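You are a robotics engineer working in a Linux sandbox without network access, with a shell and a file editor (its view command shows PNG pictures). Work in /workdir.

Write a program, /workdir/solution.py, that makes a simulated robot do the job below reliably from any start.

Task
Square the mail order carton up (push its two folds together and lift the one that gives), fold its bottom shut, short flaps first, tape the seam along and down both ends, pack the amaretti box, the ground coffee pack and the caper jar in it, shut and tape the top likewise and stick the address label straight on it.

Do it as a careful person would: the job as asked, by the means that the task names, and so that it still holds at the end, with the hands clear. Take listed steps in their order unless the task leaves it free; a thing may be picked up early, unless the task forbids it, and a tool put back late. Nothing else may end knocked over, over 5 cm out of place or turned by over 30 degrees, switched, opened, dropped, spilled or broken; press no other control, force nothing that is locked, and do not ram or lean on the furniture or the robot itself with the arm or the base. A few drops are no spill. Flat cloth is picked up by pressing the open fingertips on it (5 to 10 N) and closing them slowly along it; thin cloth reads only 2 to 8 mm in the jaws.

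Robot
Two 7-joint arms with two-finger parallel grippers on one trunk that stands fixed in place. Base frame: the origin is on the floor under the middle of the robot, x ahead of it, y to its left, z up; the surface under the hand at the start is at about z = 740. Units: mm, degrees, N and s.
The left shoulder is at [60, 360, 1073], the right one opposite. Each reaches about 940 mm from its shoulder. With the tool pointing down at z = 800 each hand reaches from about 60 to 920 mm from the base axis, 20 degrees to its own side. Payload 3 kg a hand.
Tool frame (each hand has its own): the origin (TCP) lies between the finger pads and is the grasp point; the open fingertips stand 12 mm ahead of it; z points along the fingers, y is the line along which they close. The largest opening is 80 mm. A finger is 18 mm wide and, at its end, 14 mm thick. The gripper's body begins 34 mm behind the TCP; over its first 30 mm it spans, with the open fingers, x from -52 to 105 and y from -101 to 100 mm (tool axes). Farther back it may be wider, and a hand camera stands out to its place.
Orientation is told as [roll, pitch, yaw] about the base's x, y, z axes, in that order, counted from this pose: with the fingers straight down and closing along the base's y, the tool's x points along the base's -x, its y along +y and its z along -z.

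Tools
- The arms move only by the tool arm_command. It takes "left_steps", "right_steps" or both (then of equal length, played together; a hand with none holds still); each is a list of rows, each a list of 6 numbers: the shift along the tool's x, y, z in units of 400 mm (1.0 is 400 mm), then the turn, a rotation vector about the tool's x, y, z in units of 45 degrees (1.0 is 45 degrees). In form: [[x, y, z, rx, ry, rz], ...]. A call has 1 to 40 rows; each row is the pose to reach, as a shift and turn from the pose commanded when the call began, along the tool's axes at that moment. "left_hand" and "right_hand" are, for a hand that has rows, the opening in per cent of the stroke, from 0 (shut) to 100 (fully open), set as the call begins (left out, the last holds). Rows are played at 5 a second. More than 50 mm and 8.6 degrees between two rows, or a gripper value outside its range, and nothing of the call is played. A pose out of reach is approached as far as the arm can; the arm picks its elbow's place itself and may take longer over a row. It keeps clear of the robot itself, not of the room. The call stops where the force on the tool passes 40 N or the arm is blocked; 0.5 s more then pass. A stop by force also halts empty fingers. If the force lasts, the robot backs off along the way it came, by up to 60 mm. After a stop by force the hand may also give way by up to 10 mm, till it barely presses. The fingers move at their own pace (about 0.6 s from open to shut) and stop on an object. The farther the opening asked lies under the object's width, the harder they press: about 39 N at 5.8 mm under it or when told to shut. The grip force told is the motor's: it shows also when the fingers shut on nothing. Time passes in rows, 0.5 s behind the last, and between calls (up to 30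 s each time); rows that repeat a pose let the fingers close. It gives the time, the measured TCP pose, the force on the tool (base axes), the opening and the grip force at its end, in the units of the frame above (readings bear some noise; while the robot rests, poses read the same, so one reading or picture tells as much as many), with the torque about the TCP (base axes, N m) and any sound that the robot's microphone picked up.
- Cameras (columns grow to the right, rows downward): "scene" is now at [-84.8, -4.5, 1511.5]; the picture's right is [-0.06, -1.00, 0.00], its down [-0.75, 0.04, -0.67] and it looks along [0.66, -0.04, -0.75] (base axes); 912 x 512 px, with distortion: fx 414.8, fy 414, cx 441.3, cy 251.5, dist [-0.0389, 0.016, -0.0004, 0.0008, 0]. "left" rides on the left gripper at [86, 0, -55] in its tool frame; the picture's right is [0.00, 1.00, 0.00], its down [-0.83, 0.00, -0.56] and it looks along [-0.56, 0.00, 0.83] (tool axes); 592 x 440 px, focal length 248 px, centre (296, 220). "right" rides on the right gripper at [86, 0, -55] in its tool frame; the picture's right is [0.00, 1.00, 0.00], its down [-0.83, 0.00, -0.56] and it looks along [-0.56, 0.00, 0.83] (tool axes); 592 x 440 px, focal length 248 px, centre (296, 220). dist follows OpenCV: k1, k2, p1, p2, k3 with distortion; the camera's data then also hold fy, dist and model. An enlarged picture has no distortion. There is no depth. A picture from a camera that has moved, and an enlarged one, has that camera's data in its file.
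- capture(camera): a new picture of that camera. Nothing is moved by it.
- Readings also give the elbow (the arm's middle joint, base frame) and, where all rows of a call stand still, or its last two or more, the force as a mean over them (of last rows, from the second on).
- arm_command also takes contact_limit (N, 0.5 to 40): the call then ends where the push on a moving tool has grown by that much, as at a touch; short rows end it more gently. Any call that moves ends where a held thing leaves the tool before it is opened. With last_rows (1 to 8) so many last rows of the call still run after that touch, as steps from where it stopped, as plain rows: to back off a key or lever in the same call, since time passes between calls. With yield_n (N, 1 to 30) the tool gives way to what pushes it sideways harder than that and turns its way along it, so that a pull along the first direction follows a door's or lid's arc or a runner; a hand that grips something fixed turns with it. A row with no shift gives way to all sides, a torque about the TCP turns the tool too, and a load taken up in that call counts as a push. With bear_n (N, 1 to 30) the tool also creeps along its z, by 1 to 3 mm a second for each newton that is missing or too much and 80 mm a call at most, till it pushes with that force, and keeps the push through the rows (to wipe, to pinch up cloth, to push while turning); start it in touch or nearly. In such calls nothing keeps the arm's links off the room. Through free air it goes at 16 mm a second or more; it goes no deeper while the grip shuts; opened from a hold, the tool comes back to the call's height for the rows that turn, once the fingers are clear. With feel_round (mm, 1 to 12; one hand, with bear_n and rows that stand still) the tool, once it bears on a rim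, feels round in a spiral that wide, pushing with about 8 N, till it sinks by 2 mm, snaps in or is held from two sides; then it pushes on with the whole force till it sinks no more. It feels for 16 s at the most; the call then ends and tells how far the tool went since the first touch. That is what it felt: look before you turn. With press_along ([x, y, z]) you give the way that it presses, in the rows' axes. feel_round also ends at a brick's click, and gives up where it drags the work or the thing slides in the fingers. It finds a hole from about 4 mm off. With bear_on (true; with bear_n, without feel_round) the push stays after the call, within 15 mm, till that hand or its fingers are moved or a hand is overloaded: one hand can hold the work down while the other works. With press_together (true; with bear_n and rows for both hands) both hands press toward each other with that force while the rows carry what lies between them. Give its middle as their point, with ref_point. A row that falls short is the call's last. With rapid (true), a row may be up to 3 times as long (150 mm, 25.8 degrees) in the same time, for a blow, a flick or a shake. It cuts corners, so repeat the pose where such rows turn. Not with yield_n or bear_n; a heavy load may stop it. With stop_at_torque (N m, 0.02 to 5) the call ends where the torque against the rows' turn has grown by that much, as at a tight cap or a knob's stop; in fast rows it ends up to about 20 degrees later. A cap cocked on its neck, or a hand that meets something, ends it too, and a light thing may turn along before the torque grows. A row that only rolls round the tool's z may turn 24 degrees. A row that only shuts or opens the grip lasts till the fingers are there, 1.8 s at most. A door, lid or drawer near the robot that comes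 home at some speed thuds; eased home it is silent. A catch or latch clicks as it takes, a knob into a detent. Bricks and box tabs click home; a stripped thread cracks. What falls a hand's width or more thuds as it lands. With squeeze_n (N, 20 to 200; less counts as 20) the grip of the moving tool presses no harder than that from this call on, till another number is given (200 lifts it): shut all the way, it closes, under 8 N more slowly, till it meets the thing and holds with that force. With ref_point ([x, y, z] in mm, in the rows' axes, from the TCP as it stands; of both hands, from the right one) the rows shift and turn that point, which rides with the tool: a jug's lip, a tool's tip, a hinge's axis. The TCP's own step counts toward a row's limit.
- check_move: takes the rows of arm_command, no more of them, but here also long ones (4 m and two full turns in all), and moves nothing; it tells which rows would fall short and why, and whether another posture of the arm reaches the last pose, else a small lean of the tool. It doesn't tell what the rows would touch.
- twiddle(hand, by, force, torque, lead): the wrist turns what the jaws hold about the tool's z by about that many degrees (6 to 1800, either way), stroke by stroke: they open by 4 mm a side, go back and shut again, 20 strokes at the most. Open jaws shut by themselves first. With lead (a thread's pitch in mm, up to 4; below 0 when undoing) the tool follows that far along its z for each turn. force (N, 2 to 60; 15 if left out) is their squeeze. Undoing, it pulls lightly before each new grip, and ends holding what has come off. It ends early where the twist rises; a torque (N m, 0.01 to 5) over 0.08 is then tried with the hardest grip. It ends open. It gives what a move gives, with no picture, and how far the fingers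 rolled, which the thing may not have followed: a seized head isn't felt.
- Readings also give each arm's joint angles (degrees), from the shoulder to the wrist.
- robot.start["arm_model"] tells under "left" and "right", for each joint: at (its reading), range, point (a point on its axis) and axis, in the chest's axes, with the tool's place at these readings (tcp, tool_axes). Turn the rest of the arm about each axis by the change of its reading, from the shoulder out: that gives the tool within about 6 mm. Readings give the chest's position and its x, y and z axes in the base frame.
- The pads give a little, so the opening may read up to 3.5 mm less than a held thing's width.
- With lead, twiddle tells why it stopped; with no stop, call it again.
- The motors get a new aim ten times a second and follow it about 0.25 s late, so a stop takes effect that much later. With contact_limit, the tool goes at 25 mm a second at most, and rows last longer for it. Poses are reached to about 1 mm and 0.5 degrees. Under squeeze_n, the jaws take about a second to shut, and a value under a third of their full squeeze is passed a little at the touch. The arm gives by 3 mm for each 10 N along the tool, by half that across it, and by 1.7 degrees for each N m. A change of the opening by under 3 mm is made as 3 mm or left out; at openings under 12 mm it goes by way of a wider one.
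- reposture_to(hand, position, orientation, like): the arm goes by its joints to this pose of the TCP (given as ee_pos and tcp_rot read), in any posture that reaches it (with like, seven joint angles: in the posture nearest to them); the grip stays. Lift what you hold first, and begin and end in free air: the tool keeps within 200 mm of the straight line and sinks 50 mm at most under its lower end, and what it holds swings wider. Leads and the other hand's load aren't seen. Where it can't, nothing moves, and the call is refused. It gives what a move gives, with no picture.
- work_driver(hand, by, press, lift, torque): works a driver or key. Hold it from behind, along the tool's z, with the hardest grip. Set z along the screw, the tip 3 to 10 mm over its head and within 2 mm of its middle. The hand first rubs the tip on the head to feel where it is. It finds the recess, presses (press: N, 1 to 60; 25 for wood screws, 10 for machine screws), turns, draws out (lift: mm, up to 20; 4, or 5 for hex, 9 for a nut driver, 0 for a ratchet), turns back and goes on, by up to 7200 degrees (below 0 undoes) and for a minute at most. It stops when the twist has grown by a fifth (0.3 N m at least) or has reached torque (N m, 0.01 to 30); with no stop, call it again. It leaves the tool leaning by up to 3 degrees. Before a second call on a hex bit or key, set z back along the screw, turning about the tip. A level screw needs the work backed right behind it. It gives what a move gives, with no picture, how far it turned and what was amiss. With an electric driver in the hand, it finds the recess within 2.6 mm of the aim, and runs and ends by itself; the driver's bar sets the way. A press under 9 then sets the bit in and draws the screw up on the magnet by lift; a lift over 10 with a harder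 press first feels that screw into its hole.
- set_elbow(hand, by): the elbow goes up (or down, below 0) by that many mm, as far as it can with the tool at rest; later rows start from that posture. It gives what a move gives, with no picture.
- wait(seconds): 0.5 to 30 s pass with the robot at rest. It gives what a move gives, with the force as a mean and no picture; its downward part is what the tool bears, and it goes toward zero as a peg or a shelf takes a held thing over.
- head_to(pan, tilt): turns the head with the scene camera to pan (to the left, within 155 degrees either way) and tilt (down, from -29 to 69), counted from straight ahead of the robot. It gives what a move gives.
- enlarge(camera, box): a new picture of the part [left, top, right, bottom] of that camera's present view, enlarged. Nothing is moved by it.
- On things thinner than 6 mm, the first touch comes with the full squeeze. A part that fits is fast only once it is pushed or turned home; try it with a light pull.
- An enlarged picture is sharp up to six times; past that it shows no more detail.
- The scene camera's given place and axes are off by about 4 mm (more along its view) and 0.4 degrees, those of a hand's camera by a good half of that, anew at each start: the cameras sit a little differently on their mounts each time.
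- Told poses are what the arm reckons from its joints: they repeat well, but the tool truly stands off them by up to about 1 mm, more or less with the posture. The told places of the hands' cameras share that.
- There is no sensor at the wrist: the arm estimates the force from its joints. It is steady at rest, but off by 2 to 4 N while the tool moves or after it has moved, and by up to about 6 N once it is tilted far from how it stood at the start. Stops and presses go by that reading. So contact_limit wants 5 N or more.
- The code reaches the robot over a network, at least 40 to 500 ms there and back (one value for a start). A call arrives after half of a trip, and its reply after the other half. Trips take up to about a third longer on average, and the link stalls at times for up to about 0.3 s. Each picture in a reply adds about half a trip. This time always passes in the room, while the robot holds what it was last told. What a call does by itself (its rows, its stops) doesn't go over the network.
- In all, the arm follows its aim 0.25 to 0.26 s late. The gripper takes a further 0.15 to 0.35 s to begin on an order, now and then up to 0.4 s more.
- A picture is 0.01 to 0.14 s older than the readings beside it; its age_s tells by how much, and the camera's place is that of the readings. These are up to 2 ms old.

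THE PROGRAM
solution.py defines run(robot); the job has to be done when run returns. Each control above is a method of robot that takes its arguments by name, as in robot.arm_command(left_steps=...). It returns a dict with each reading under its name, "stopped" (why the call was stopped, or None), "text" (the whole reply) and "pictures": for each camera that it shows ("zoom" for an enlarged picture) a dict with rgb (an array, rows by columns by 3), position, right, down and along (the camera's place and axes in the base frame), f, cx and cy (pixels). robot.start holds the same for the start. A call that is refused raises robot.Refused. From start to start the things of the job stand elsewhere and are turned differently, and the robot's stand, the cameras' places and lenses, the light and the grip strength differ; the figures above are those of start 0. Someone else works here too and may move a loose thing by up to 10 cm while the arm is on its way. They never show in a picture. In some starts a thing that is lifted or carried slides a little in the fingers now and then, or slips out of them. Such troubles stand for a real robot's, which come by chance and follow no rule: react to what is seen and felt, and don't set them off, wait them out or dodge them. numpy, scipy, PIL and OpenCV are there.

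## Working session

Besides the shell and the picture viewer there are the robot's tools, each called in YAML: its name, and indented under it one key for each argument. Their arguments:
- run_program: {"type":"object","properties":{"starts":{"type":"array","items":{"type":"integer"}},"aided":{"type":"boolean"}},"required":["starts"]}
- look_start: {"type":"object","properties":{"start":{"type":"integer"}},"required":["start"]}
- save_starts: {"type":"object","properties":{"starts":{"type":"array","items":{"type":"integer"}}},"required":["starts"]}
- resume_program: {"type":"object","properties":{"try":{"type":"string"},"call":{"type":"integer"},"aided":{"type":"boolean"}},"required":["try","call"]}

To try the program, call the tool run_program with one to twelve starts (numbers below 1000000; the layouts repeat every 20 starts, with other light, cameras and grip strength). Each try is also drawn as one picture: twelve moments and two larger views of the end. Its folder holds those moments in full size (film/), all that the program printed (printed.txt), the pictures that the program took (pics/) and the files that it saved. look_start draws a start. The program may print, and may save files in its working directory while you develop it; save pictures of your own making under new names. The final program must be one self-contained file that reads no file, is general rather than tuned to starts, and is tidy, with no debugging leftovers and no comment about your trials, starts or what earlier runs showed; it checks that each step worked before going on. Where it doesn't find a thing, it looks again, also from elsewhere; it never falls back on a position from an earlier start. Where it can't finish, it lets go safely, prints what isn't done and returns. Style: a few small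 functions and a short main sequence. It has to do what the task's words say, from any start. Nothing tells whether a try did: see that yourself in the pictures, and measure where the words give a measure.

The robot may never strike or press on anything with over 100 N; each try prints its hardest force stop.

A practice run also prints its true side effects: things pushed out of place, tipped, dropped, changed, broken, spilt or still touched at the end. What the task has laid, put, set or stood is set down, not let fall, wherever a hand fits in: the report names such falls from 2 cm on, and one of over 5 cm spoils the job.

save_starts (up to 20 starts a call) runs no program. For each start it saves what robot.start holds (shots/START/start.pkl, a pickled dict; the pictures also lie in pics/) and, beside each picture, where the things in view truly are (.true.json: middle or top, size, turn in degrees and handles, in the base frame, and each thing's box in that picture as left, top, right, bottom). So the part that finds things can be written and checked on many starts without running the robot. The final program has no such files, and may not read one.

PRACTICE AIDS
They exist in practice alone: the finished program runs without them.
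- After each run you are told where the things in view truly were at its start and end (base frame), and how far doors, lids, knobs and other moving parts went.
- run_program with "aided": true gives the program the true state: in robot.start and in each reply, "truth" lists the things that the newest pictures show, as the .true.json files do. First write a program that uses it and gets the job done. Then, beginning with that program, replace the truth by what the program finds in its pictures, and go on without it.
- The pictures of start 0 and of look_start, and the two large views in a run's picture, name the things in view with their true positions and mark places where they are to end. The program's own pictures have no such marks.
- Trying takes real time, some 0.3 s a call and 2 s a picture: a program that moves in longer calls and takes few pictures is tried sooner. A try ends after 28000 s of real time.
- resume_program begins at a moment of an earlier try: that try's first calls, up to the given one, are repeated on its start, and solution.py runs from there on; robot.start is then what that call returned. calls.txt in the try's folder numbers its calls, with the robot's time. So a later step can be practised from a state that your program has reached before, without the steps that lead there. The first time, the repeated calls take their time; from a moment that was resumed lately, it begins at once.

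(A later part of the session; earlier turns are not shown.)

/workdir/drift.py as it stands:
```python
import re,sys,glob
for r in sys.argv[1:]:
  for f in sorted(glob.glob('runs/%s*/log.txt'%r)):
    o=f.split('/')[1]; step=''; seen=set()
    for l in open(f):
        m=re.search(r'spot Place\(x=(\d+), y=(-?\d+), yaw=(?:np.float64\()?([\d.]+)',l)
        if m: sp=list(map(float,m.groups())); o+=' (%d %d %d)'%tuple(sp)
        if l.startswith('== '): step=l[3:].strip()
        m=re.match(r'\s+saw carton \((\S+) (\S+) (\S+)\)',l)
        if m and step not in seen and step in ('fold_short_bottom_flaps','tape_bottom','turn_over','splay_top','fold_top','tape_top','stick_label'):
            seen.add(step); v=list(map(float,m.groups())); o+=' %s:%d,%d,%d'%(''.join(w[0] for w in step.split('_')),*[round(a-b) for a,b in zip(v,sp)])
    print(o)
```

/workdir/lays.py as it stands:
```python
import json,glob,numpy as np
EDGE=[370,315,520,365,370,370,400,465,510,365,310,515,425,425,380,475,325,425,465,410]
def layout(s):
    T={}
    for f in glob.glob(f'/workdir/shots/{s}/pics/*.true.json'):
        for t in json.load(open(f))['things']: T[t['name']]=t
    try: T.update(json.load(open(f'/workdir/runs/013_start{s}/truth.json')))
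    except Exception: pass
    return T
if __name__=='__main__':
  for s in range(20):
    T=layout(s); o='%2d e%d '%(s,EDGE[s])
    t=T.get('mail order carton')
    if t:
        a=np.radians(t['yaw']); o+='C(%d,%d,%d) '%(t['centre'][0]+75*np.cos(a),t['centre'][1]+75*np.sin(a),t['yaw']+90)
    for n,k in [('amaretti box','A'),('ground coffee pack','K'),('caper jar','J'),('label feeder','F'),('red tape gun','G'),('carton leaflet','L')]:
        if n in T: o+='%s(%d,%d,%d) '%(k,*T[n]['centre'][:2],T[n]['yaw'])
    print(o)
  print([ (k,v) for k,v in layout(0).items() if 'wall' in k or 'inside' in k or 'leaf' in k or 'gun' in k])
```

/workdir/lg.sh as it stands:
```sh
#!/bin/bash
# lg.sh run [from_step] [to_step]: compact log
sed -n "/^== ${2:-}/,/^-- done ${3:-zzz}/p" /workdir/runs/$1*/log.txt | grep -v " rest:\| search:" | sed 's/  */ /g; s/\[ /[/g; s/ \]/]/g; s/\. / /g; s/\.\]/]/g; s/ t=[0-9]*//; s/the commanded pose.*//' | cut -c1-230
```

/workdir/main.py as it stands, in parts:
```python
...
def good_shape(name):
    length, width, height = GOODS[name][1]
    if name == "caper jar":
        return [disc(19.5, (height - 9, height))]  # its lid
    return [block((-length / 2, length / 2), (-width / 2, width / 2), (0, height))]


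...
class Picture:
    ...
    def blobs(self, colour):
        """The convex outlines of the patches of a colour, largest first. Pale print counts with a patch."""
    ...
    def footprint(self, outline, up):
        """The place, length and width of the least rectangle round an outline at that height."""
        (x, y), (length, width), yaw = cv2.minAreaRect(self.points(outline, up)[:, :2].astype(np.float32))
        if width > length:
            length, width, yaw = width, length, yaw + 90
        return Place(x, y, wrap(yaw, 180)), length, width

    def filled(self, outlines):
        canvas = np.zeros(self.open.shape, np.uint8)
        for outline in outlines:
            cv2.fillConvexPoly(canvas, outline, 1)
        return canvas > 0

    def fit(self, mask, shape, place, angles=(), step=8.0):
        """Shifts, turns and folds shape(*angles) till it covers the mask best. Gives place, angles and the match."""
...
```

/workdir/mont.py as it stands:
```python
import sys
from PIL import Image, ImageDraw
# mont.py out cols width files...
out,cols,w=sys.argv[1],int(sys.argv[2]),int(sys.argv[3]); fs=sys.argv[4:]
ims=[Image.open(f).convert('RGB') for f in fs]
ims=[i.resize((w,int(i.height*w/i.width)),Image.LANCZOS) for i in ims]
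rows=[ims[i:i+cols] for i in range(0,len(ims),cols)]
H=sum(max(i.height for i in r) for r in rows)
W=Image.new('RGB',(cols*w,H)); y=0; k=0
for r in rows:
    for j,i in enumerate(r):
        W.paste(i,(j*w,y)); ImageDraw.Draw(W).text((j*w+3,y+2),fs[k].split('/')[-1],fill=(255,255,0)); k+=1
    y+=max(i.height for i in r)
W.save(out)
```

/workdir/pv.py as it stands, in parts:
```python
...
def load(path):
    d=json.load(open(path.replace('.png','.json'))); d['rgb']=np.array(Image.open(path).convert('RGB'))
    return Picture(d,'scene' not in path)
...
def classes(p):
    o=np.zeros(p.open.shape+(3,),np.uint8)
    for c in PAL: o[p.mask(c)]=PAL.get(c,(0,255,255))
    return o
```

```bash
cd /workdir && python3 mont.py v/m.png 2 592 runs/072_start7/p249_left.png runs/072_start7/p279_left.png; ./lg.sh 072_start15 tape_bottom tape_bottom | grep -v "push\|roll" | head -70 | cut -c1-200
```

```text
== tape_bottom
[130] picture right bbf=43 btf=0 bw=92 fbf=42 ftf=1 lbf=88 ltf=-1 lw=87 rbf=91 rw=87 C[571 -146.5 871] yaw 21.8 
 saw carton (571.0 -145.2 22.2) [88.2 90.8 43.9] match 0.95
[132] hold_long_flaps:1091 l p[507.8 -170.1 1012.1] r[0 0 22] F[-1.1 1.2 -0.7] T[-19 -18 7] o80.2 g0 e1306 
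[133] hold_long_flaps:1092 l p[508 -169.7 983] r[0 0 22] F[-1.2 0.8 -0.1] T[-20 -1 3] o80.2 g0 e1300 
[134] hold_long_flaps:1095 l p[508.1 -169.8 980] r[0 0 22] F[-1.3 1.5 1.3] T[-16 -1 4] o64.2 g0 e1300 
[135] hold_long_flaps:1095 l p[508.1 -170.1 973] r[0 0 22] F[-0.8 2.2 4.4] T[-26 -1 3] o50.9 g0 e1297 
[136] hold_long_flaps:1095 l p[508 -171.1 964.1] r[0 0 22] F[-1.9 -0.6 5.3] T[-11 -21 0] o41.0 g0 e1295 
[137] hold_long_flaps:1095 l p[508.2 -170.7 955.7] r[0 0 22] F[-0.8 1.6 6.6] T[-27 -2 1] o35.0 g0 e1292 
[138] hold_long_flaps:1095 l p[508.5 -171.4 942.8] r[0 0 22] F[-2.3 1.1 7.9] T[-20 -17 10] o33.4 g0 e1288 
[139] hold_long_flaps:1096 r p[662.9 -291.3 1116.6] r[0 0 112] F[0 -0.9 0.6] T[-20 -9 -21] o79.4 g0 e1372 
[140] picture right bbf=89 btf=0 bw=92 fbf=89 ftf=1 lbf=89 ltf=-1 lw=87 rbf=91 I[574.0, -145.0, 921.0] -158.0 
 held at (567.5 -145.2 23.1) match 0.91
[142] picture right bbf=89 btf=0 bw=92 fbf=89 ftf=1 lbf=89 ltf=-1 lw=87 rbf=91 I[574.0, -146.0, 921.0] -158.0 
 saw tape gun (683.1 -717.8 7.3) err 1.1 -0.8 0.3 match 0.60
[143] grasp_gun:1030 r p[643.3 -739 828] r[0 -18 7] F[-0.6 -0.1 0.9] T[-15 -20 0] o51.7 g0 e1249 
[144] grasp_gun:1031 r p[643.5 -738.8 768.5] r[0 -18 7] F[-0.7 -0.4 1.2] T[-21 18 -9] o51.7 g0 e1215 
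[145] grasp_gun:1032 r p[643.8 -738.9 768.2] r[0 -17 7] F[-0.6 -1.2 -0.4] T[2 -36 -28] o22.0 g26 e1214 
[146] picture right bbf=89 btf=0 bw=92 fbf=89 ftf=1 lbf=89 ltf=-1 lw=87 rbf=91 I[574.0, -145.0, 921.0] -158.0 
 shows red 1.00 (10)
[147] using_gun:1075 r p[644 -738.5 828.5] r[0 -18 7] F[0.3 0.4 0] T[-22 -1 -4] o0.0 g19 e1249 
!! TROUBLE <run_path>.Trouble: the arm was stopped: stopped in row 6 (right hand): the held thing left the tool; 
[148] picture scene bbf=86 btf=0 bw=92 fbf=86 ftf=1 lbf=89 lw=87 rbf=91 rtf=0 rw=87 C[571 -147 871] yaw 22.0 
[149] let_go:466 l p[508.5 -172.1 947.5] r[0 0 22] F[-1.2 0.3 2.5] T[-4 -9 0] o45.2 g0 e1289 
[150] let_go:467 l p[507.9 -171.3 1001.3] r[0 0 22] F[-0.9 -1.7 -1.4] T[19 -16 2] o45.6 g0 e1303 
[151] let_go:466 r p[644.1 -738.5 828.4] r[0 -18 7] F[0.8 0.5 0.5] T[-28 11 -1] o12.2 g0 e1249 
[152] let_go:467 r p[630.7 -740.5 886.7] r[0 -18 7] F[-1.5 -0.8 0.4] T[-4 -21 -8] o12.2 g0 e1285 
[155] rest-REPOSTURE:459 r p[450.8 -559.9 1099.7] r[0 0 0] F[-1.3 0.9 -0.2] T[-18 1 -7] o12.2 g0 e1391 [4 -23 -29 135 -12 66 -17] 
[157] picture right bbf=52 btf=1 bw=92 fbf=52 ftf=1 lbf=89 lw=87 rbf=91 rtf=0 rw=87 C[571 -147.5 871] yaw 21.8 
 saw carton (571.0 -145.8 22.2) [88 91.6 56.3] match 0.94
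[159] hold_long_flaps:1091 l p[505.8 -173.2 1013.2] r[0 0 22] F[-1.7 -0.8 -0.1] T[-3 -27 0] o79.4 g0 e1306 
[160] hold_long_flaps:1092 l p[506.6 -171.7 983.1] r[0 0 22] F[-0.5 -0.1 -1.2] T[-4 -23 14] o79.4 g0 e1300 
[161] hold_long_flaps:1095 l p[506.6 -172.1 979.3] r[0 0 22] F[-1.6 0.1 -0.1] T[-6 -29 10] o63.5 g0 e1299 
[162] hold_long_flaps:1095 l p[506.9 -172.2 972.8] r[0 0 22] F[-1.1 0.2 2.9] T[-9 -30 7] o51.7 g0 e1297 
[163] hold_long_flaps:1095 l p[506.6 -172.7 963.8] r[0 0 22] F[-1.1 0.6 3] T[-10 -16 5] o41.4 g0 e1295 
[164] hold_long_flaps:1095 l p[506.6 -172.9 954.2] r[0 0 22] F[-0.7 2.3 3.8] T[-22 -14 0] o35.3 g0 e1292 
[165] hold_long_flaps:1095 l p[506.5 -172.8 942.2] r[0 0 22] F[0.3 0.4 7.3] T[-20 -20 2] o31.9 g0 e1289 
[166] hold_long_flaps:1096 r p[662.1 -291.1 1116.6] r[0 0 113] F[-0.6 0.9 1] T[-29 -14 13] o12.2 g0 e1372 
[167] picture right bbf=89 btf=1 bw=92 fbf=89 ftf=1 lbf=89 lw=87 rbf=91 rtf=0 rw=87 C[570.5 -147 871] yaw 22.1 
 held at (567.2 -143.8 23.4) match 0.91
[169] picture right bbf=89 btf=1 bw=92 fbf=89 ftf=1 lbf=89 ltf=-1 lw=87 rbf=91 rtf=0 rw=87 C[570.5 -147 871] yaw 22.1 
 saw tape gun (677.1 -726.0 18.4) match 0.67
[170] grasp_gun:1030 r p[644.3 -753.5 829.8] r[0 -18 18] F[-0.3 0.8 1.9] T[-12 21 -18] o52.1 g0 e1245 
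[171] grasp_gun:1031 r p[643.7 -754 769.8] r[0 -18 18] F[-1.6 -0.1 1.3] T[-12 4 15] o52.1 g0 e1211 
[172] grasp_gun:1032 r p[643.6 -753.8 770.1] r[0 -18 18] F[-1.5 -0.3 3.2] T[-5 -14 9] o22.0 g26 e1210 
[173] picture right bbf=89 btf=1 bw=92 fbf=89 ftf=1 lbf=89 lw=87 rbf=90 rtf=0 rw=87 C[570.5 -147 871] yaw 22.1 
 shows red 1.00 (10)
[174] using_gun:1075 r p[643.8 -753.9 830] r[0 -18 18] F[-1.8 0.2 -0.4] T[-13 -8 -10] o0.0 g20 e1244 
!! TROUBLE <run_path>.Trouble: the arm was stopped: stopped in row 6 (right hand): the held thing left the tool; 
[175] picture scene bbf=86 btf=1 bw=92 fbf=86 ftf=0 lbf=89 lw=87 rbf=90 rtf=0 rw=87 C[570.5 -147.5 871] yaw 21.8 
[176] let_go:466 l p[507 -174.5 947.4] r[-1 0 22] F[0 2.2 5] T[-25 -6 1] o44.5 g0 e1289 
[177] let_go:467 l p[506.8 -173 1002.2] r[0 0 22] F[-1.4 0.4 0] T[-7 -24 -9] o44.8 g0 e1305 
[178] let_go:466 r p[643.9 -754 829.7] r[0 -18 18] F[-1.5 0.2 -0.2] T[-13 -3 -7] o12.2 g0 e1244 
[179] let_go:467 r p[630.8 -758.2 887.8] r[0 -18 18] F[-1.2 -0.4 0.2] T[-18 -15 -37] o12.2 g0 e1278 
[183] picture right bbf=52 btf=1 bw=92 fbf=52 ftf=1 lbf=89 lw=87 rbf=90 rtf=0 rw=87 C[570.5 -147.5 871] yaw 21.8 
 saw carton (570.5 -146.8 22.2) [88.2 95.4 56.4] match 0.93
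[185] hold_long_flaps:1091 l p[505.6 -173.1 1011.6] r[0 0 22] F[-1.5 -0.2 -0.6] T[-1 -28 -2] o79.8 g0 e1306 
[186] hold_long_flaps:1092 l p[505.8 -172.9 982.7] r[0 0 22] F[-0.4 0.6 -0.4] T[-11 -19 -3] o79.8 g0 e1298 
[187] hold_long_flaps:1095 l p[505.9 -173.1 978.4] r[0 0 22] F[-1.4 -0.5 0] T[5 -19 4] o63.8 g0 e1298 
[188] hold_long_flaps:1095 l p[505.7 -173 971.3] r[0 0 22] F[-0.4 0 1.6] T[4 -22 3] o50.5 g0 e1297 
[189] hold_long_flaps:1095 l p[506.2 -173.4 962.7] r[0 0 22] F[-1.4 0.5 4.2] T[-15 -29 2] o41.4 g0 e1293 
[190] hold_long_flaps:1095 l p[506.1 -174.1 953.2] r[0 0 22] F[-1.1 0.6 5.1] T[-19 -30 -14] o35.3 g0 e1290 
[191] hold_long_flaps:1095 l p[506.2 -174.1 942] r[0 0 22] F[-2 0.3 6.3] T[-3 -32 -11] o31.5 g0 e1287 
[192] hold_long_flaps:1096 r p[662.2 -292.9 1115.7] r[0 0 112] F[-1.7 -0.7 1] T[-6 -8 -12] o12.2 g0 e1372 
[193] picture right bbf=89 btf=1 bw=92 fbf=89 ftf=1 lbf=89 lw=87 rbf=90 rtf=0 rw=87 C[570 -147 871] yaw 22.0 
 held at (567.5 -144.5 22.2) match 0.91
[195] picture right bbf=89 btf=1 bw=92 fbf=89 ftf=1 lbf=89 ltf=-1 lw=87 rbf=90 rtf=0 rw=87 C[570 -147 871] yaw 22.0 
 saw tape gun (678.6 -738.3 23.4) match 0.66
[196] grasp_gun:1030 r p[648.8 -769.1 829.2] r[0 -18 24] F[-2.1 -1.1 2.7] T[-7 -21 3] o52.1 g0 e1233 
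[197] grasp_gun:1031 r p[648 -769.1 769] r[0 -18 24] F[-1.3 -1 2.5] T[-16 -1 -6] o52.1 g0 e1199 
```

View /workdir/v/m.png

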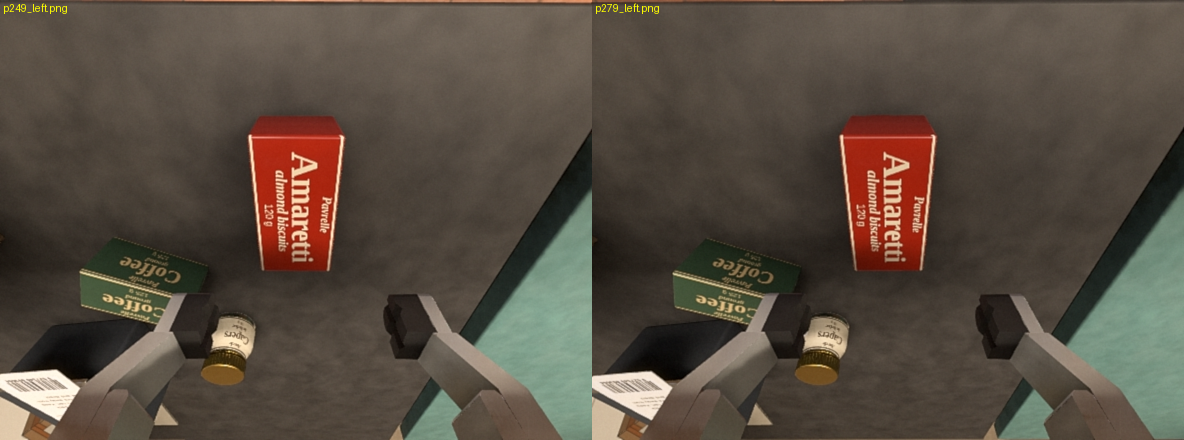

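```bash
cd /workdir && cat pv.py ed.py; ./lg.sh 072_start7 pack_goods pack_goods | grep "saw amar\|TROUBLE\|saw gr\|saw cap"
```

```text
import json,glob,sys
from PIL import Image
exec(''.join(open(f'/workdir/src/{f}.py').read() for f in ('a_geometry','b_vision','c_motion','d_plan','e_steps')))
np.set_printoptions(precision=2,suppress=True,linewidth=200)
def load(path):
    d=json.load(open(path.replace('.png','.json'))); d['rgb']=np.array(Image.open(path).convert('RGB'))
    return Picture(d,'scene' not in path)
PAL={'card':(200,160,90),'red':(255,0,0),'green':(0,200,0),'gold':(255,255,0),'white':(255,255,255),'table':(70,70,90),'tape':(255,120,0)}
def classes(p):
    o=np.zeros(p.open.shape+(3,),np.uint8)
    for c in PAL: o[p.mask(c)]=PAL.get(c,(0,255,255))
    return o
V, M, P, E, F, G = ['/workdir/src/%s.py' % n for n in ('b_vision', 'c_motion', 'd_plan', 'e_steps', 'f_main', 'a_geometry')]
def sub(f, a, b, n=1):
    s = open(f).read(); assert s.count(a) == n, (s.count(a), a); open(f, 'w').write(s.replace(a, b))
def cut(f, a, b, new):
    s = open(f).read(); i = s.index(a); j = s.index(b, i + 1) if b else len(s); open(f, 'w').write(s[:i] + new + s[j:])
 saw amaretti box (579.3 221.3 0.0) err -0.7 1.3 0.0 match 0.98
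!! TROUBLE <run_path>.Trouble: the amaretti box has been moved
 saw amaretti box (579.0 221.3 -0.5) err -1.0 1.3 -0.5 match 0.98
!! TROUBLE <run_path>.Trouble: the amaretti box has been moved
 saw amaretti box (579.4 221.3 -0.3) err -0.6 1.3 -0.3 match 0.98
!! TROUBLE <run_path>.Trouble: the amaretti box has been moved
!! TROUBLE <run_path>.Trouble: the amaretti box has been moved
 saw amaretti box (579.6 221.0 0.0) err -0.4 1.0 0.0 match 0.98
 saw ground coffee pack (675.5 83.5 65.7) err 0.5 1.5 0.7 match 0.96
 saw caper jar (770.8 145.9 -19.8) err -0.2 0.9 9.2 match 0.90
```

```bash
cd /workdir && cat > t7.py <<'E'
from pv import *
p=load('runs/072_start7/p249_left.png')
parts=good_shape('amaretti box')
for o in p.blobs('red'):
    pl,l,w=p.footprint(o,25); print(pl,l,w,cv2.contourArea(o))
    if cv2.contourArea(o)>2000: print(p.fit(p.filled([o]),lambda:parts,pl))
Image.fromarray(classes(p)).save('v/c.png')
E
python3 t7.py
```

```text
Place(x=601.48388671875, y=217.50830078125, yaw=3.181117296218872) 110.98828125 54.67465591430664 6983.0
(Place(x=np.float64(613.48388671875), y=np.float64(217.25830078125), yaw=np.float64(6.781117296218872)), array([], dtype=float64), np.float64(0.7277121374865736))
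Place(x=544.209716796875, y=220.96554565429688, yaw=-89.83081521093845) 61.697452545166016 38.55236053466797 4756.5
(Place(x=np.float64(574.709716796875), y=np.float64(231.71554565429688), yaw=np.float64(-161.2308152109385)), array([], dtype=float64), np.float64(0.34936277415530526))
Place(x=598.2286376953125, y=244.436279296875, yaw=-0.011444091796875) 43.28367233276367 12.238652229309082 635.5
```

View /workdir/v/c.png

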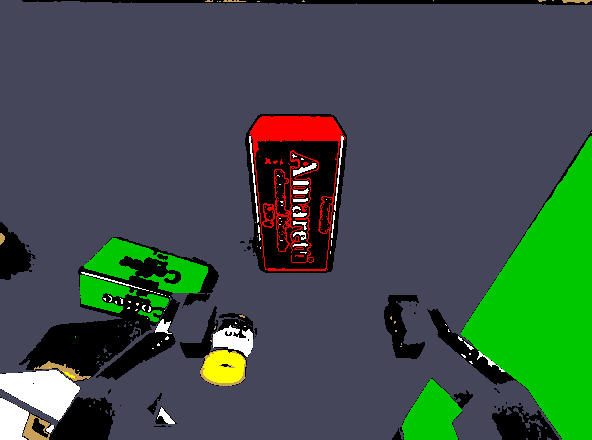

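```bash
cd /workdir && cat > t7.py <<'E'
from pv import *
p=load('runs/072_start7/p249_left.png')
for x,y in ((270,160),(275,250),(330,170),(297,125),(222,372),(222,355)):
    print((x,y),p.tones[y,x])
# distribution of strongly red pixels over many pictures
import random
fs=glob.glob('runs/07[02]_start*/p*_*.png'); random.seed(1); random.shuffle(fs)
H=np.zeros((14,16),int)
for f in fs[:250]:
    t=load(f).tones.reshape(-1,3)[::3]
    H+=np.histogram2d(t[:,0],t[:,1],[np.arange(0.3,1.75,0.1)[:15],np.arange(-1.3,0.35,0.1)[:17]])[0].astype(int)
print('      ',' '.join('%5.1f'%v for v in np.arange(-1.3,0.25,0.1)))
for r,row in zip(np.arange(0.3,1.7,0.1),H): print('%5.1f '%r,' '.join('%5d'%(v/10) for v in row))
E
python3 t7.py
```

```text
(270, 160) [ 1.27 -0.46 -0.55]
(275, 250) [ 1.29 -0.77 -0.9 ]
(330, 170) [ 1.3  -0.58 -0.6 ]
(297, 125) [ 0.97 -0.12 -0.6 ]
(222, 372) [ 0.23 -0.68  0.14]
(222, 355) [ 0.16 -0.76 -0.38]
        -1.3  -1.2  -1.1  -1.0  -0.9  -0.8  -0.7  -0.6  -0.5  -0.4  -0.3  -0.2  -0.1   0.0   0.1   0.2
  0.3     10    17    61  1020  2916  4045  4203  5424  4490 11632 66912 19288  1334   316    20     0
  0.4     85   765  2960  2985  2194  1411  1303  1346  1088  4701  1725  1318   801   243    58     0
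  0.5     19    28    33    30    59   201   259   247   217   157   333  1061   626   210     9     0
  0.6      0     0     0     5    21    78   106   117    90    84   454   687   948   279     4     0
  0.7      0     0     0     1     9    38    70    79    78   121   510   538  1333   480    46     0
  0.8      0     0     0     0     1    12    33    80   101   284   522   659  1494   367    28     0
  0.9      0     0     0     0     0     1     9    31   147   464   693  1421  2282   149     1     0
  1.0      0     0     0     0     0     0     2    25   242   477   717  2386  2093    11     1     0
  1.1      0     0     0     0     0     0     7   129   591   512   560  2206   430     4     0     0
  1.2      0     0     0     0     0     5   132   775   697   151   405   576    54     5     0     0
  1.3      0     0     0     0     4    48   225   200    36    51   265   380    45    17     3     0
  1.4      0     0     0     0     1     3     2     4    18   192  1226   499   117    41    10     1
  1.5      0     0     0     0     0     0     0     3    24   279  1678  1133   323    94    22     4
  1.6      0     0     0     0     0     0     0     3    21   154   879  1012   577   142    32     4
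```

```bash
cd /workdir && grep -c "" runs/070_start15/log.txt; grep "left the tool" runs/0[5-7]*/log.txt | grep -v TROUBLE | grep "^runs[^ ]*:\[" | sed 's/  */ /g; s/ T\[[^]]*\]//; s/the commanded.*//' | cut -c1-220; ls runs/072_start15 | head -20; tail -30 runs/072_start15/printed.txt
```

```text
679
after_fold_long_bottom_flaps.pkl
after_fold_short_bottom_flaps.pkl
after_fold_top.pkl
after_make_room.pkl
after_open_carton.pkl
after_pack_goods.pkl
after_splay_top.pkl
after_square_carton.pkl
after_stand_carton_up.pkl
after_stick_label.pkl
after_tape_bottom.pkl
after_tape_top.pkl
after_turn_carton_to_spot.pkl
after_turn_over.pkl
calls.txt
film
film.png
log.txt
p003_scene.json
p003_scene.png
tape_bottom: the arm was stopped: stopped in row 6 (right hand): the held thing left the tool; the commanded pose is now the measured one
tape_bottom: the arm was stopped: stopped in row 6 (right hand): the held thing left the tool; the commanded pose is now the measured one
reached stick_label call 532
clock 1215.7 real 1147 s
```

```bash
cd /workdir && grep -H "left the tool" runs/0[5-7]*/log.txt | grep -v "TROUBLE\|Trouble\|raise\|require" | head -0; grep -H -B1 "TROUBLE.*left the tool" runs/0[5-7]*/log.txt | grep -v "TROUBLE\|^--" | sed 's/  */ /g; s/ T\[[^]]*\]//; s/the commanded.*//; s/runs.//; s/.log.txt//' | cut -c1-200; ./lg.sh 070_start15 tape_bottom tape_bottom | grep "using_gun\|grasp_gun\|saw tape\|TROUBLE" | cut -c1-160; ls runs/072_start15 | grep -v "^p[0-9]\|^after"
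```

```text
057_start1-[19] park_good:702 t=38 l p[547.8 -54.9 879.3] r[ 0 0 -45] F[-0.4 -0.9 0.1] o23.8 g0 e1306 
062_start2-[469] rest:445 t=1100 r p[ 449.6 -559.2 1099.8] r[0 0 0] F[ 2.7 -0.2 1.3] o52.0 g0 e1397 [-27 -20 0 136 0 64 -27] 
065_start4-[266] pack_good:1169 t=702 l p[446.5 18.3 969.4] r[ 0 0 -129] F[ 1. 0.6 -0.2] o29.9 g0 e1385 
066_start5-[20] make_room:1408 t=40 l p[510.5 328.1 786.6] r[ 0 0 -52] F[-0.7 0. -0.1] o49.0 g1 e1343 
069_start8-[140] run_tape:1101 t=320 r p[ 791.8 -191.6 1102.4] r[ 13 71 -72] F[-1.2 2.9 -3. ] o0.0 g27 e1249 
072_start15-[147] using_gun:1075 t=355 r p[ 644. -738.5 828.5] r[ 0 -18 7] F[0.3 0.4 0. ] o0.0 g19 e1249 
072_start15-[174] using_gun:1075 t=412 r p[ 643.8 -753.9 830. ] r[ 0 -18 18] F[-1.8 0.2 -0.4] o0.0 g20 e1244 
 saw tape gun (682.9 -716.3 7.7) err 0.9 0.7 0.7 match 0.60
[151] using_gun:1037 r p[645 -737.4 828.4] r[0 -18 8] F[-0.8 1.6 -4] T[-37 13 -29] o22.0 g26 e1254 
[152] using_gun:1038 r p[645.8 -738 1027.8] r[0 -18 8] F[-0.7 0.4 -3.9] T[-44 34 -19] o22.0 g26 e1328 
!! TROUBLE <run_path>.Trouble: the tape does not cover the seam and both ends
 saw tape gun (685.7 -712.1 8.6) match 0.64
[256] using_gun:1037 r p[647.1 -732.4 827.9] r[0 -18 9] F[0.5 0.1 -3.9] T[-19 43 -15] o22.0 g25 e1260 
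[257] using_gun:1038 r p[647.8 -733.9 1027.6] r[0 -18 8] F[-0.6 -1.2 -2.8] T[-3 28 -18] o22.0 g26 e1333 
!! TROUBLE <run_path>.Trouble: the tape does not cover the seam and both ends
 saw tape gun (687.1 -707.3 8.8) match 0.64
[361] using_gun:1037 r p[648.6 -727.4 827.5] r[0 -18 9] F[-0.1 -0.1 -3.4] T[-31 24 -10] o22.0 g25 e1262 
[362] using_gun:1038 r p[649.2 -727.8 1027.3] r[0 -18 9] F[-0.4 -1.5 -3.6] T[6 25 -8] o22.0 g25 e1336 
!! TROUBLE <run_path>.Trouble: the tape does not cover the seam and both ends
calls.txt
film
film.png
log.txt
pics
printed.txt
solution.py
truth.json
```

```bash
cd /workdir && python3 drift.py 072_start7 072_start11 072_start15 072_start16 072_start18 072_start19 072_start0 072_start1 070_start12 070_start13 070_start14 070_start17; cat tspot.py; cat kin.py | head -80
```

```text
072_start7 (565 -165 18) fsbf:-2,2,0 tb:-3,2,1 to:-3,4,2 st:-3,5,1 ft:3,8,2 tt:6,12,5 sl:6,12,6
072_start11 (610 -120 15) fsbf:0,0,4 tb:1,0,-1 to:2,0,1
072_start15 (575 -150 20) fsbf:-2,2,0 tb:-4,5,1 to:-4,6,2 st:-5,11,0 ft:0,14,0 tt:0,18,3 sl:0,20,3
072_start16 (550 -170 24) fsbf:2,2,0 tb:2,4,2 to:3,4,2
072_start18 (570 -155 21) fsbf:3,6,0 tb:3,8,3 to:4,10,4
072_start19 (535 -180 24) fsbf:4,2,0 tb:2,2,1 to:3,2,2
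072_start0 (550 -170 24) fsbf:-3,2,1 tb:-2,3,2 to:-1,5,3
072_start1 (495 -225 19) fsbf:-1,6,1 tb:-2,9,3 to:-3,12,6
072_start11 (610 -120 15) fsbf:0,0,4 tb:1,0,-1 to:2,0,1
072_start15 (575 -150 20) fsbf:-2,2,0 tb:-4,5,1 to:-4,6,2 st:-5,11,0 ft:0,14,0 tt:0,18,3 sl:0,20,3
072_start16 (550 -170 24) fsbf:2,2,0 tb:2,4,2 to:3,4,2
072_start18 (570 -155 21) fsbf:3,6,0 tb:3,8,3 to:4,10,4
072_start19 (535 -180 24) fsbf:4,2,0 tb:2,2,1 to:3,2,2
070_start12 (555 -170 14) fsbf:1,3,5 tb:1,4,0 to:2,6,1 st:2,11,-1 ft:9,13,0 tt:11,15,0 sl:10,16,1
070_start13 (555 -170 14) fsbf:0,2,4 tb:-1,2,1 to:-1,5,2 st:-6,8,0 ft:-9,7,-2 tt:-13,7,0 sl:-12,6,0
070_start14 (525 -185 18) fsbf:0,4,0 tb:3,10,2 to:2,14,2 st:1,16,-1 ft:10,18,1 tt:10,22,2 sl:9,22,3
070_start17 (505 -215 18) fsbf:1,-1,0 tb:3,-2,1 to:4,0,2 st:2,5,-1 ft:11,12,3 tt:6,13,6 sl:6,13,6
exec(open('tplan.py').read().split("if __name__")[0])
import pickle
for s in range(20):
    b=bench_of(s); st=pickle.load(open('shots/%d/start.pkl'%s,'rb'))
    import glob; fs=sorted(glob.glob('runs/0[6-9]*_start%d/after_make_room.pkl'%s))
    if fs: d=pickle.load(open(fs[-1],'rb')); b.leaflet=d['leaflet']; b.gun=Place(*d['gun']); b.label=Place(*d['label'])
    spot=choose_spot(b); feeder,gun=b.feeder_points(),b.gun_points()
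    print(s,'*'*bool(fs),spot.x,spot.y,round(spot.yaw),np.round([distance(spot.world((-390,-195,0))[:2],SHOULDER[RIGHT]),min(spare_reach(LEFT, spot, 53, 15), spare_reach(LEFT, spot, 0, -43)),spare_reach(LEFT,spot,189)+55,spare_reach(RIGHT,spot,189)+35,spot.x-b.front-90,gap(b.leaflet, spot, (-165, 165), (-120, 120)),gap(feeder, spot, (-115, 115), (-215, 215)), gap(feeder, spot, (0, 190), (-40, 40)),gap(gun, spot, (-100, 100), (-190, 190))]).astype(int))
import pickle,numpy as np
from scipy.spatial.transform import Rotation as Rot
AM=pickle.load(open('/workdir/shots/0/start.pkl','rb'))['arm_model']
CH=np.array([0,0,1072.8])
def rod(a,t):
    K=np.array([[0,-a[2],a[1]],[a[2],0,-a[0]],[-a[1],a[0],0]]); return np.eye(3)+np.sin(t)*K+(1-np.cos(t))*K@K
class Arm:
    def __init__(s,h):
        m=AM[h]; s.at=np.array(m['at']); s.rg=np.array(m['range']); s.pt=np.array(m['point'])+CH
        s.ax=np.array(m['axis']); s.ax/=np.linalg.norm(s.ax,axis=1)[:,None]; s.tcp=np.array(m['tcp'])+CH; s.R=np.array(m['tool_axes']).T
    def fk(s,q):
        R=np.eye(3); t=np.zeros(3); P=[];A=[]
        for i in range(7):
            p=R@s.pt[i]+t; a=R@s.ax[i]; P.append(p); A.append(a)
            M=rod(a,np.radians(q[i]-s.at[i])); R=M@R; t=M@(t-p)+p
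        return R@s.tcp+t,R@s.R,np.array(P),np.array(A)
    def ik(s,p,R,q,it=60,null=0.1):
        q=np.array(q,float); mid=s.rg.mean(1); hw=(s.rg[:,1]-s.rg[:,0])/2
        for k in range(it):
            p1,R1,P,A=s.fk(q); e=np.r_[(p-p1)/300,Rot.from_matrix(R@R1.T).as_rotvec()]
            J=np.r_[np.cross(A,p1-P).T/300,A.T]; Ji=J.T@np.linalg.inv(J@J.T+1e-3*np.eye(6))
            u=(q-mid)/hw; g=-null*u**5*(k<it-8)
            d=Ji@e+(np.eye(7)-Ji@J)@g; d*=min(1,.3/(np.abs(d).max()+1e-9))
            q=np.clip(q+np.degrees(d),s.rg[:,0]+1,s.rg[:,1]-1)
        p1,R1,P,A=s.fk(q)
        return q,np.linalg.norm(p-p1)+3*np.degrees(Rot.from_matrix(R@R1.T).magnitude()),P
    def margin(s,q): return np.minimum(q-s.rg[:,0],s.rg[:,1]-q).min()
    def track(s,poses,q=None,show=True):
        from lib0 import lerp,angle
        q=s.at if q is None else q; a=s.fk(q)[:2]; worst=(0,999)
        for b in poses:
            b=(np.array(b[0],float),b[1]); n=int(max(1,np.linalg.norm(b[0]-a[0])/40,angle(a[1],b[1])/8)); m=999;E=0
            for k in range(1,n+1):
                q,e,P=s.ik(*lerp(a,b,k/n),q,14); m=min(m,s.margin(q)); E=max(E,e)
            if show: print('  p',b[0].round(),'q',q.round(),'err %.0f margin %.0f'%(E,m),'elbow',P[3].round(),'wrist',P[4].round())
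            a=b
        return q
ARM={h:Arm(h) for h in ('left','right')}
```

```bash
cd /workdir && cat tl.sh; ./lg.sh 072_start1 tape_bottom tape_bottom | awk '/TROUBLE/{exit} {print}' | grep -v "hold_long" | sed 's/ g[0-9]* e[0-9]*//' | awk '/run_tape/ && !/ l p/{l=$0; next} /push/{print $0, "<-", substr(l, index(l," p[")); next} {if(l!="")print l; l=""; print}' | cut -c1-190 | tail -75
```

```text
#!/bin/bash
# tl.sh run step: compact tape log (push, opening)
sed -n "/^== $2/,/^-- done $2/p" /workdir/runs/$1*/log.txt | python3 -c "
import sys,re
o='';last=None;line=''
for l in sys.stdin:
    m=re.search(r' o(\d+\.\d) g',l)
    if m and ' r p' in l: o=m.group(1)
    m=re.match(r'\s+push (\S+) at \((.*)\) \[(.*)\]',l)
    if m:
        f=[float(v) for v in m.group(3).split()]
        if m.group(2)!=last: line+='\n (%s):'%m.group(2); last=m.group(2)
        line+=' %s@%.1f'%(m.group(1),f[2] if last.startswith('103') else f[0])+('' if float(o)<22.25 else '(o%s)'%o[1:])
    elif 'TROUBLE' in l or 'saw carton' in l or 'shows tape' in l or 'stopped' in l: line+='\n'+l.strip()[:200]; last=None
print(line)"
[195] _pu:1476 r p[587.4 -176.5 1130.6] r[29 70 -40] F[-0.7 -1.4 -5] T[24 21 -28] o22.0 
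 push -5.0 at (103, 10, 10) [-3 0 9] <- 
[196] _pu:1476 r p[587.4 -176.4 1130.1] r[29 70 -40] F[-0.2 -1.8 -5.6] T[19 24 -22] o22.0 
 push -5.6 at (103, 10, 10) [-3 0 7.5] <- 
[197] _pu:1476 r p[587.6 -176.9 1128.7] r[29 70 -40] F[0 -1.1 -3.4] T[14 18 -16] o22.0 
 push -3.4 at (103, 10, 10) [-3 0 6] <- 
[198] _pu:1476 r p[587.6 -177.1 1127.6] r[29 70 -40] F[0.3 -1.3 -1.9] T[10 15 -14] o22.0 
 push -1.9 at (103, 10, 10) [-3 0 4.5] <- 
[199] _pu:1476 r p[587.5 -177.2 1127.4] r[29 70 -40] F[0.2 -1.3 1.5] T[10 13 -16] o22.0 
 push 1.5 at (103, 10, 10) [-3 0 3] <- 
[200] _pu:1476 r p[587.5 -177.2 1127.4] r[29 70 -40] F[0.2 -1.4 1.5] T[11 14 -14] o22.0 
 push 1.5 at (103, 10, 10) [-3 0 3] <- 
[201] _pu:1476 r p[587.5 -177.2 1127.4] r[29 70 -40] F[0.2 -1.3 1.7] T[11 13 -14] o22.0 
 push 1.7 at (103, 10, 10) [-3 0 3] <- 
[202] _pu:1476 r p[587.5 -177.2 1127.4] r[29 70 -40] F[0.3 -1.3 1.6] T[11 14 -15] o22.0 
 push 1.6 at (103, 10, 10) [-3 0 3] <- 
[203] _pu:1476 r p[582.6 -178.9 1127.3] r[30 70 -40] F[1.3 -1.5 2.1] T[23 6 -19] o22.0 
 push 2.1 at (97, 10, 10) [-3 0 3] <- 
[204] _pu:1476 r p[577.3 -181.1 1127.3] r[30 70 -39] F[0.3 -2 1.7] T[28 9 -23] o22.0 
 push 1.7 at (91, 10, 10) [-3 0 3] <- 
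[205] _pu:1476 r p[570.7 -183.6 1127.3] r[30 70 -39] F[1 -1.7 4.2] T[-2 14 -31] o22.0 
 push 4.2 at (85, 10, 10) [-3 0 3] <- 
[206] run_tape:1150 r p[557.1 -189 1127.3] r[30 70 -39] F[0.4 0 5.3] T[-1 -6 -22] o22.0 
[207] run_tape:1151 l p[430 -242.7 970.4] r[0 0 22] F[0.1 -2.5 1.7] T[33 1 -1] o34.2 
[208] run_tape:1152 l p[364.8 -85.4 1028.8] r[0 0 22] F[1 -1.4 0.6] T[33 6 8] o80.0 
[209] run_tape:1153 r p[413.1 -248.9 1127.2] r[35 68 -35] F[1.3 -0.9 7.8] T[-4 -30 -32] o22.0 
[210] run_tape:1154 l p[486.7 -121.2 989] r[0 -40 -67] F[-0.2 -1 2.6] T[25 -16 6] o80.0 
[211] run_tape:1155 l p[497.4 -149.5 952.5] r[0 -40 -67] F[0.7 -1.2 2.1] T[40 -6 2] o80.0 
[212] run_tape:1156 l p[497.7 -149.6 943.9] r[0 -41 -67] F[-2 1.8 17.5] T[11 2 17] o80.0 
[214] run_tape:1157 r p[256.7 -313.3 1064.6] r[75 38 0] F[-0.7 -1.1 -5.7] T[23 41 -28] o22.0 
[216] _pu:1476 r p[209.9 -333.7 1006] r[85 16 4] F[0.9 -4.1 -2.9] T[-6 44 -15] o27.3 
 push 1.9 at (-122, -9, 74) [-20.5 0 3] <- 
[217] _pu:1476 r p[210.8 -333.4 1005.5] r[85 16 4] F[-1.8 -2.9 -3.5] T[-16 37 -36] o27.3 
 push 3.3 at (-122, -9, 74) [-19 0 3] <- 
[218] _pu:1476 r p[211.8 -332.8 1005.9] r[85 16 4] F[-2.6 -2.9 -4.6] T[-22 39 -46] o27.3 
 push 4.0 at (-122, -9, 74) [-17.5 0 3] <- 
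[219] _pu:1476 r p[213.4 -331.4 1006] r[85 15 4] F[-2.6 -3 -5] T[-7 31 -59] o27.3 
 push 3.6 at (-122, -9, 74) [-16 0 3] <- 
[220] _pu:1476 r p[214.6 -331.4 1005.8] r[85 16 4] F[-2.6 -2.8 -4.3] T[-34 16 -61] o27.3 
 push 3.4 at (-122, -9, 74) [-14.5 0 3] <- 
[221] _pu:1476 r p[216.2 -330.4 1005.4] r[85 16 4] F[-2.1 -1.9 -5] T[-23 20 -45] o27.3 
 push 2.8 at (-122, -9, 74) [-13 0 3] <- 
[222] _pu:1476 r p[217.5 -329.5 1005] r[85 16 4] F[-1.8 -2.2 -5.6] T[-1 24 -41] o27.3 
 push 2.6 at (-122, -9, 74) [-11.5 0 3] <- 
[223] _pu:1476 r p[218.8 -329.9 1005.5] r[85 16 4] F[-2.8 -1.7 -5.7] T[-8 21 -36] o27.3 
 push 3.1 at (-122, -9, 74) [-10 0 3] <- 
[224] _pu:1476 r p[220.7 -329.1 1005.4] r[85 15 4] F[-2.2 -2.5 -5.7] T[-7 32 -51] o27.3 
 push 3.2 at (-122, -9, 74) [-8.5 0 3] <- 
[225] _pu:1476 r p[221.3 -328.2 1005.4] r[85 16 4] F[-2.1 -3.2 -5.5] T[4 34 -42] o27.3 
 push 3.3 at (-122, -9, 74) [-7 0 3] <- 
[226] _pu:1476 r p[223.3 -327.5 1005.2] r[85 16 4] F[-2.3 -3.6 -5.3] T[-23 34 -37] o27.3 
 push 3.8 at (-122, -9, 74) [-5.5 0 3] <- 
[227] _pu:1476 r p[224.1 -327.8 1005.4] r[85 16 4] F[-2.1 -3.3 -5.1] T[-28 14 -29] o27.3 
 push 3.1 at (-122, -9, 74) [-4 0 3] <- 
[228] _pu:1476 r p[226.6 -326.6 1005.4] r[85 15 4] F[-2 -2.6 -6.6] T[-1 27 -44] o27.3 
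 push 2.9 at (-122, -9, 74) [-2.5 0 3] <- 
[229] _pu:1476 r p[227.1 -326.7 1005.8] r[85 15 4] F[-2.3 -2.4 -6.5] T[2 28 -34] o27.3 
 push 3.0 at (-122, -9, 74) [-1 0 3] <- 
[230] _pu:1476 r p[229.2 -326 1005.3] r[85 15 4] F[-2.7 -3.6 -5.6] T[-11 27 -61] o27.3 
 push 3.8 at (-122, -9, 74) [0.5 0 3] <- 
[231] _pu:1476 r p[230.3 -325.5 1004.9] r[85 16 4] F[-1.3 -3.5 -6.4] T[-15 28 -33] o27.3 
 push 2.9 at (-122, -9, 74) [2 0 3] <- 
[232] _pu:1476 r p[231.4 -324.6 1005.3] r[85 16 4] F[-2.2 -1.9 -6.6] T[0 29 -45] o27.3 
 push 2.9 at (-122, -9, 74) [3.5 0 3] <- 
[233] _pu:1476 r p[233.2 -323.9 1005.6] r[85 16 4] F[-2 -2.5 -4.8] T[-24 27 -49] o27.3 
 push 3.1 at (-122, -9, 74) [5 0 3] <- 
[234] _pu:1476 r p[234.7 -323 1005.3] r[85 15 4] F[-1.4 -3.1 -4.9] T[-22 22 -47] o27.0 
 push 2.7 at (-122, -9, 74) [6.5 0 3] <- 
[235] _pu:1476 r p[235.6 -323.3 1005.5] r[85 15 4] F[-1.2 -3.4 -5.2] T[-10 35 -35] o27.0 
 push 2.9 at (-122, -9, 74) [8 0 3] <- 
[236] using_gun:1081 r p[236.5 -474 1125.5] r[85 15 4] F[-1.3 -2.1 -4.5] T[-10 45 -35] o27.0 
[237] return_gun:1061 r p[539.8 -767.8 800.6] r[-1 -19 34] F[-2.2 1.3 -0.5] T[-33 -32 -24] o27.3 
[238] return_gun:1062 r p[539 -767.7 769.5] r[0 -19 34] F[-3.2 0.3 -0.2] T[-13 -45 -19] o27.0 
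[239] release_gun:1036 r p[539.2 -767.8 768.9] r[0 -18 33] F[-1.3 0.4 -0.1] T[5 0 -14] o51.9 
[240] release_gun:1037 r p[539.6 -767.2 829.1] r[0 -18 33] F[-1.4 1.4 -1] T[4 1 -36] o51.9 
```

```bash
cd /workdir && cat tplan.py | head -30; python3 tspot.py; cat scan_extra.py; cat chk3.py; ls runs/072_start1/film
```

```text
import time
exec(''.join(open(f'/workdir/src/{f}.py').read() for f in ('a_geometry','b_vision','c_motion','d_plan','e_steps')))
from lays import *
def bench_of(s):
    T=layout(s); P=lambda n,d=0: Place(*T[n]['centre'][:2],T[n]['yaw']+d)
    c=P('mail order carton').moved(75,0,180) if 'mail order carton' in T else Place(572,-210,33)
    leaf=P('carton leaflet').world(block(np.arange(-210,211,20),[-96],[0])) if 'carton leaflet' in T else block([EDGE[s]+400],range(-500,0,20),[740])
    g=P('red tape gun') if 'red tape gun' in T else Place(c.x+60,c.y-370,10)
    return Bench(EDGE[s],EDGE[s]*0+400 if s!=1 else 318,leaf,c,g,P('address label',90),{n:Place(*P(n).xy,wrap(P(n).yaw,180)) for n in GOODS})
if __name__=='__main__':
  for s in range(20):
    t0=time.time(); b=bench_of(s); b.spot=choose_spot(b); f=choose_flat_place(b,3)
    fixed=np.concatenate([b.feeder_points(),b.gun_points(),b.leaflet])
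    zones=opening_zones(b.carton,f); gaps=[int(gap(fixed,*z)) for z in zones]
    zones+=[(b.carton,(-188,188),(-134,134))]+[(place,(-190,190),(-125,125)) for place in between(f,b.spot.moved(yaw=90),4)]
    o=''; un=list(GOODS)
    while w:=[n for n in un if min(gap(good_points(n,b.goods[n]),*z) for z in zones)<6 or choose_grasp(b,n,LEFT,True)[1]<6 or spare_reach(LEFT,b.goods[n])<6]:
        n=max(w,key=lambda n:choose_grasp(b,n,LEFT,False)[1]); h=choose_hand(b.goods[n]); g,r=choose_grasp(b,n,h,False); p=choose_parking(b,n,h,zones)
        o+=' %s%s r%d s%d->(%d,%d,%d)z%d'%(n[0],'R'*(h==RIGHT),r,distance(g.xy,b.goods[n].xy),p.x,p.y,p.yaw,min(gap(good_points(n,p),*z) for z in zones)); b.goods[n]=p; un.remove(n)
    print(s,'spot',b.spot.xy,'flat (%d,%d,%d)->(%d,%d,%d)'%(b.carton.x,b.carton.y,b.carton.yaw,f.x,f.y,f.yaw),min(gaps[:4]),min(gaps[4:]),'reach',int(spare_reach(LEFT,f,205,0)),int(spare_reach(LEFT,f,0,0)),o,[int(choose_grasp(b,n,LEFT,True)[1]) for n in GOODS],'%.1fs'%(time.time()-t0))
0 * 550 -170 24 [259  12  27  96  90 119  64  41 146]
1 * 495 -225 20 [224   5  25 166  90 106   5 101 230]
2 * 620 -110 13 [227   9 -27  10  10 132  52 128 209]
3 * 550 -170 24 [259  12  27  96  95 115  45  87 242]
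4 * 545 -175 24 [258  12  29 102  85  94  15  14 128]
5 * 550 -170 24 [259  12  27  96  90  49 109 191  65]
6 * 550 -170 24 [259  12  27  96  60  35  87  40 259]
7 * 565 -165 20 [242   7   8  80  10 118  82   7 213]
8 * 610 -120 15 [229   9 -20  23  10 240  86  95 262]
9 * 550 -170 24 [259  12  27  96  95 103  58 149 149]
10 * 520 -185 24 [244  20  43 129 120  11  99 136 139]
11 * 615 -115 14 [228   9 -24  16  10 152 107  32 375]
12 * 550 -170 24 [259  12  27  96  35 151 108  41 162]
13 * 550 -170 24 [259  12  27  96  35 152 106  94 187]
14 * 540 -170 24 [251  19  35 105  70  57  14  84 194]
15 * 575 -150 21 [246  11   9  65  10 115  80  12 325]
16 * 550 -170 24 [259  12  27  96 135  71  33 115 205]
17 * 515 -215 20 [229   1  16 144   0 147  -1  90 106]
18 * 565 -160 20 [240  11  11  78  10 116  87  16 250]
19 * 535 -180 24 [253  15  34 113  35 109  69  13 214]
def run(controls):
    import re
    robot = Robot(controls); robot.rest(LEFT, RIGHT)
    def chk(paths):
        kw = {}
        for h, poses in paths.items():
            p0, a0 = robot.aim[h]
            kw[h + '_steps'] = [np.r_[(p - p0) @ a0 / 400, rotvec(a0.T @ a) / 45].tolist() for p, a in poses]
        try: return controls.check_move(**kw)['text'].split('clock:')[0]
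        except Exception as e: return 'REFUSED ' + str(e)
    def stages(box):
        S = {}
        for name, m in (('shortN', -1), ('shortM', 1)):
            S[name] = {h: [from_side(box, h, m * SIDE[h] * (e + 54), o, z, 18) for e, z, o in [(130, 313, 120), (130, 288, 3), (130, 225, 3), (70, 214, 3), (92, 146, 3), (90, 293, 3), (130, 213, 3), (130, 150, 3), (62, 96, 3)]] for h in SIDE}
        for rim in (187, 112):
            def gun(along, up, tilt, across=0):
                return propped(offset(box.pose(along, across, rim + 2 + up, yaw=-90, roll=90, pitch=-tilt), tool=(181, 34, 0)))
            hold, hold2 = box.pose(-70, 0, rim + 11), from_side(box, LEFT, 30, 52, rim + 1, 40)
            up = box.pose(-70, 170, rim + 100)
            S['tape%d' % rim] = {RIGHT: [gun(*p) for p in [(100,90,30,-250),(150,10,10,-150),(145,-48,0),(116,-48,0),(110,10,10),(70,10,10),(70,10,10),(-80,10,12),(-136,-4,15),(-136,-10,45),(-141,-10,72),(-120,-49,72),(-122,-50,42),(-128,-50,27),(-150,-30,27,-70)]],
                                 LEFT: [box.pose(-70, 0, rim + 130)] + [hold] * 5 + [up, up] + [hold2] * 7}
            S['long%d' % rim] = {h: [from_side(box, h, 0, 190, rim + 110, 40)] + [on_long_flap(box, h, rim, f) for f in (-70 * (rim < 150), 45, 92)] for h in SIDE}
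        o = Place(0, 0)
        def Q(h, g, hs, axes, a):
            t = box.axes @ turn(Y, a)
            return box.world((0, 0, hs[0] * cos(a) + hs[1] * sin(a) + 12)) + t @ (g[0], SIDE[h] * 92, g[1]), t @ axes
        S['turn'] = {h: [from_side(box, h, -68, 170, 290, 40)] + [Q(h, (-68, 75), (94.7, 114), from_side(o, h, 0, 0, 0, 82)[1], a) for a in (0, 45, 90)]
                     + [Q(h, (-15.5, 68), (114, 94.7), turn(Y, -90) @ from_side(o, h, 0, 0, 0, 78)[1] @ turn(Z, 180), a) for a in (0, 45, 90)] for h in SIDE}
        S['pack'] = {LEFT: [box.pose(52, 15, 230), box.pose(60, 15, 77), box.pose(3, -41, 230, -90), box.pose(3, -41, 69, -90), box.pose(-40, 15, 230, -179), box.pose(-57, 15, 77, -179), box.pose(0, 76, 263, -179)]}
        S['label'] = {RIGHT: [box.pose(-60, -60, 320, yaw=90), Place(725, 44, -10).pose(-55, 0, 77, yaw=90, pitch=-55)] + [box.pose(a, -36, 114 + u, yaw=90, pitch=-30) for a, u in ((10, 140), (-40, 30), (-56, 30))] + [box.pose(110, 0, 337, 170)]}
        return S
    out = {}
    for x, yaws, ys in ((490, (20, 26, 32), (-140, -170, -200, -230)), (520, (20, 26, 32), (-110, -140, -170, -200)), (550, (20, 26, 32), (-110, -140, -170, -200)), (580, (14, 20, 26), (-110, -140, -170)), (610, (10, 16, 22), (-80, -110, -140))):
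        for yaw in yaws:
            for y in ys:
                for n, paths in stages(Place(x, y, yaw)).items(): out['%s %d %d %d' % (n, x, yaw, y)] = chk(paths)
    _json.dump(out, open('chk.json', 'w'))
import json,re,glob,sys,collections
d=json.load(open(glob.glob('runs/%s*/chk.json'%sys.argv[1])[0])); R=collections.defaultdict(dict)
for k,v in d.items():
    n,a,b,c=k.split(); o=R[int(a),int(b)].setdefault(int(c),[])
    if not v.startswith('every'):
        m=re.search(r'(\w+) hand would fall short: row (\d+).*?\(row \d+: (.*?); short by (\d+)',v)
        o.append('%s.%s%s%s%s'%(n.replace('ape',''),m[1][0],m[2],'S' if 'stretch' in m[3] else 'J' if 'joint' in m[3] else 'C',m[4]) if m else n+v[:50])
for k,r in R.items(): print(k,' | '.join('%d: %s'%(y,' '.join(o) or 'ok') for y,o in r.items()))
00_0s.png
01_40s.png
02_65s.png
03_105s.png
04_156s.png
05_227s.png
06_289s.png
07_414s.png
08_548s.png
09_716s.png
10_769s.png
11_825s.png
```

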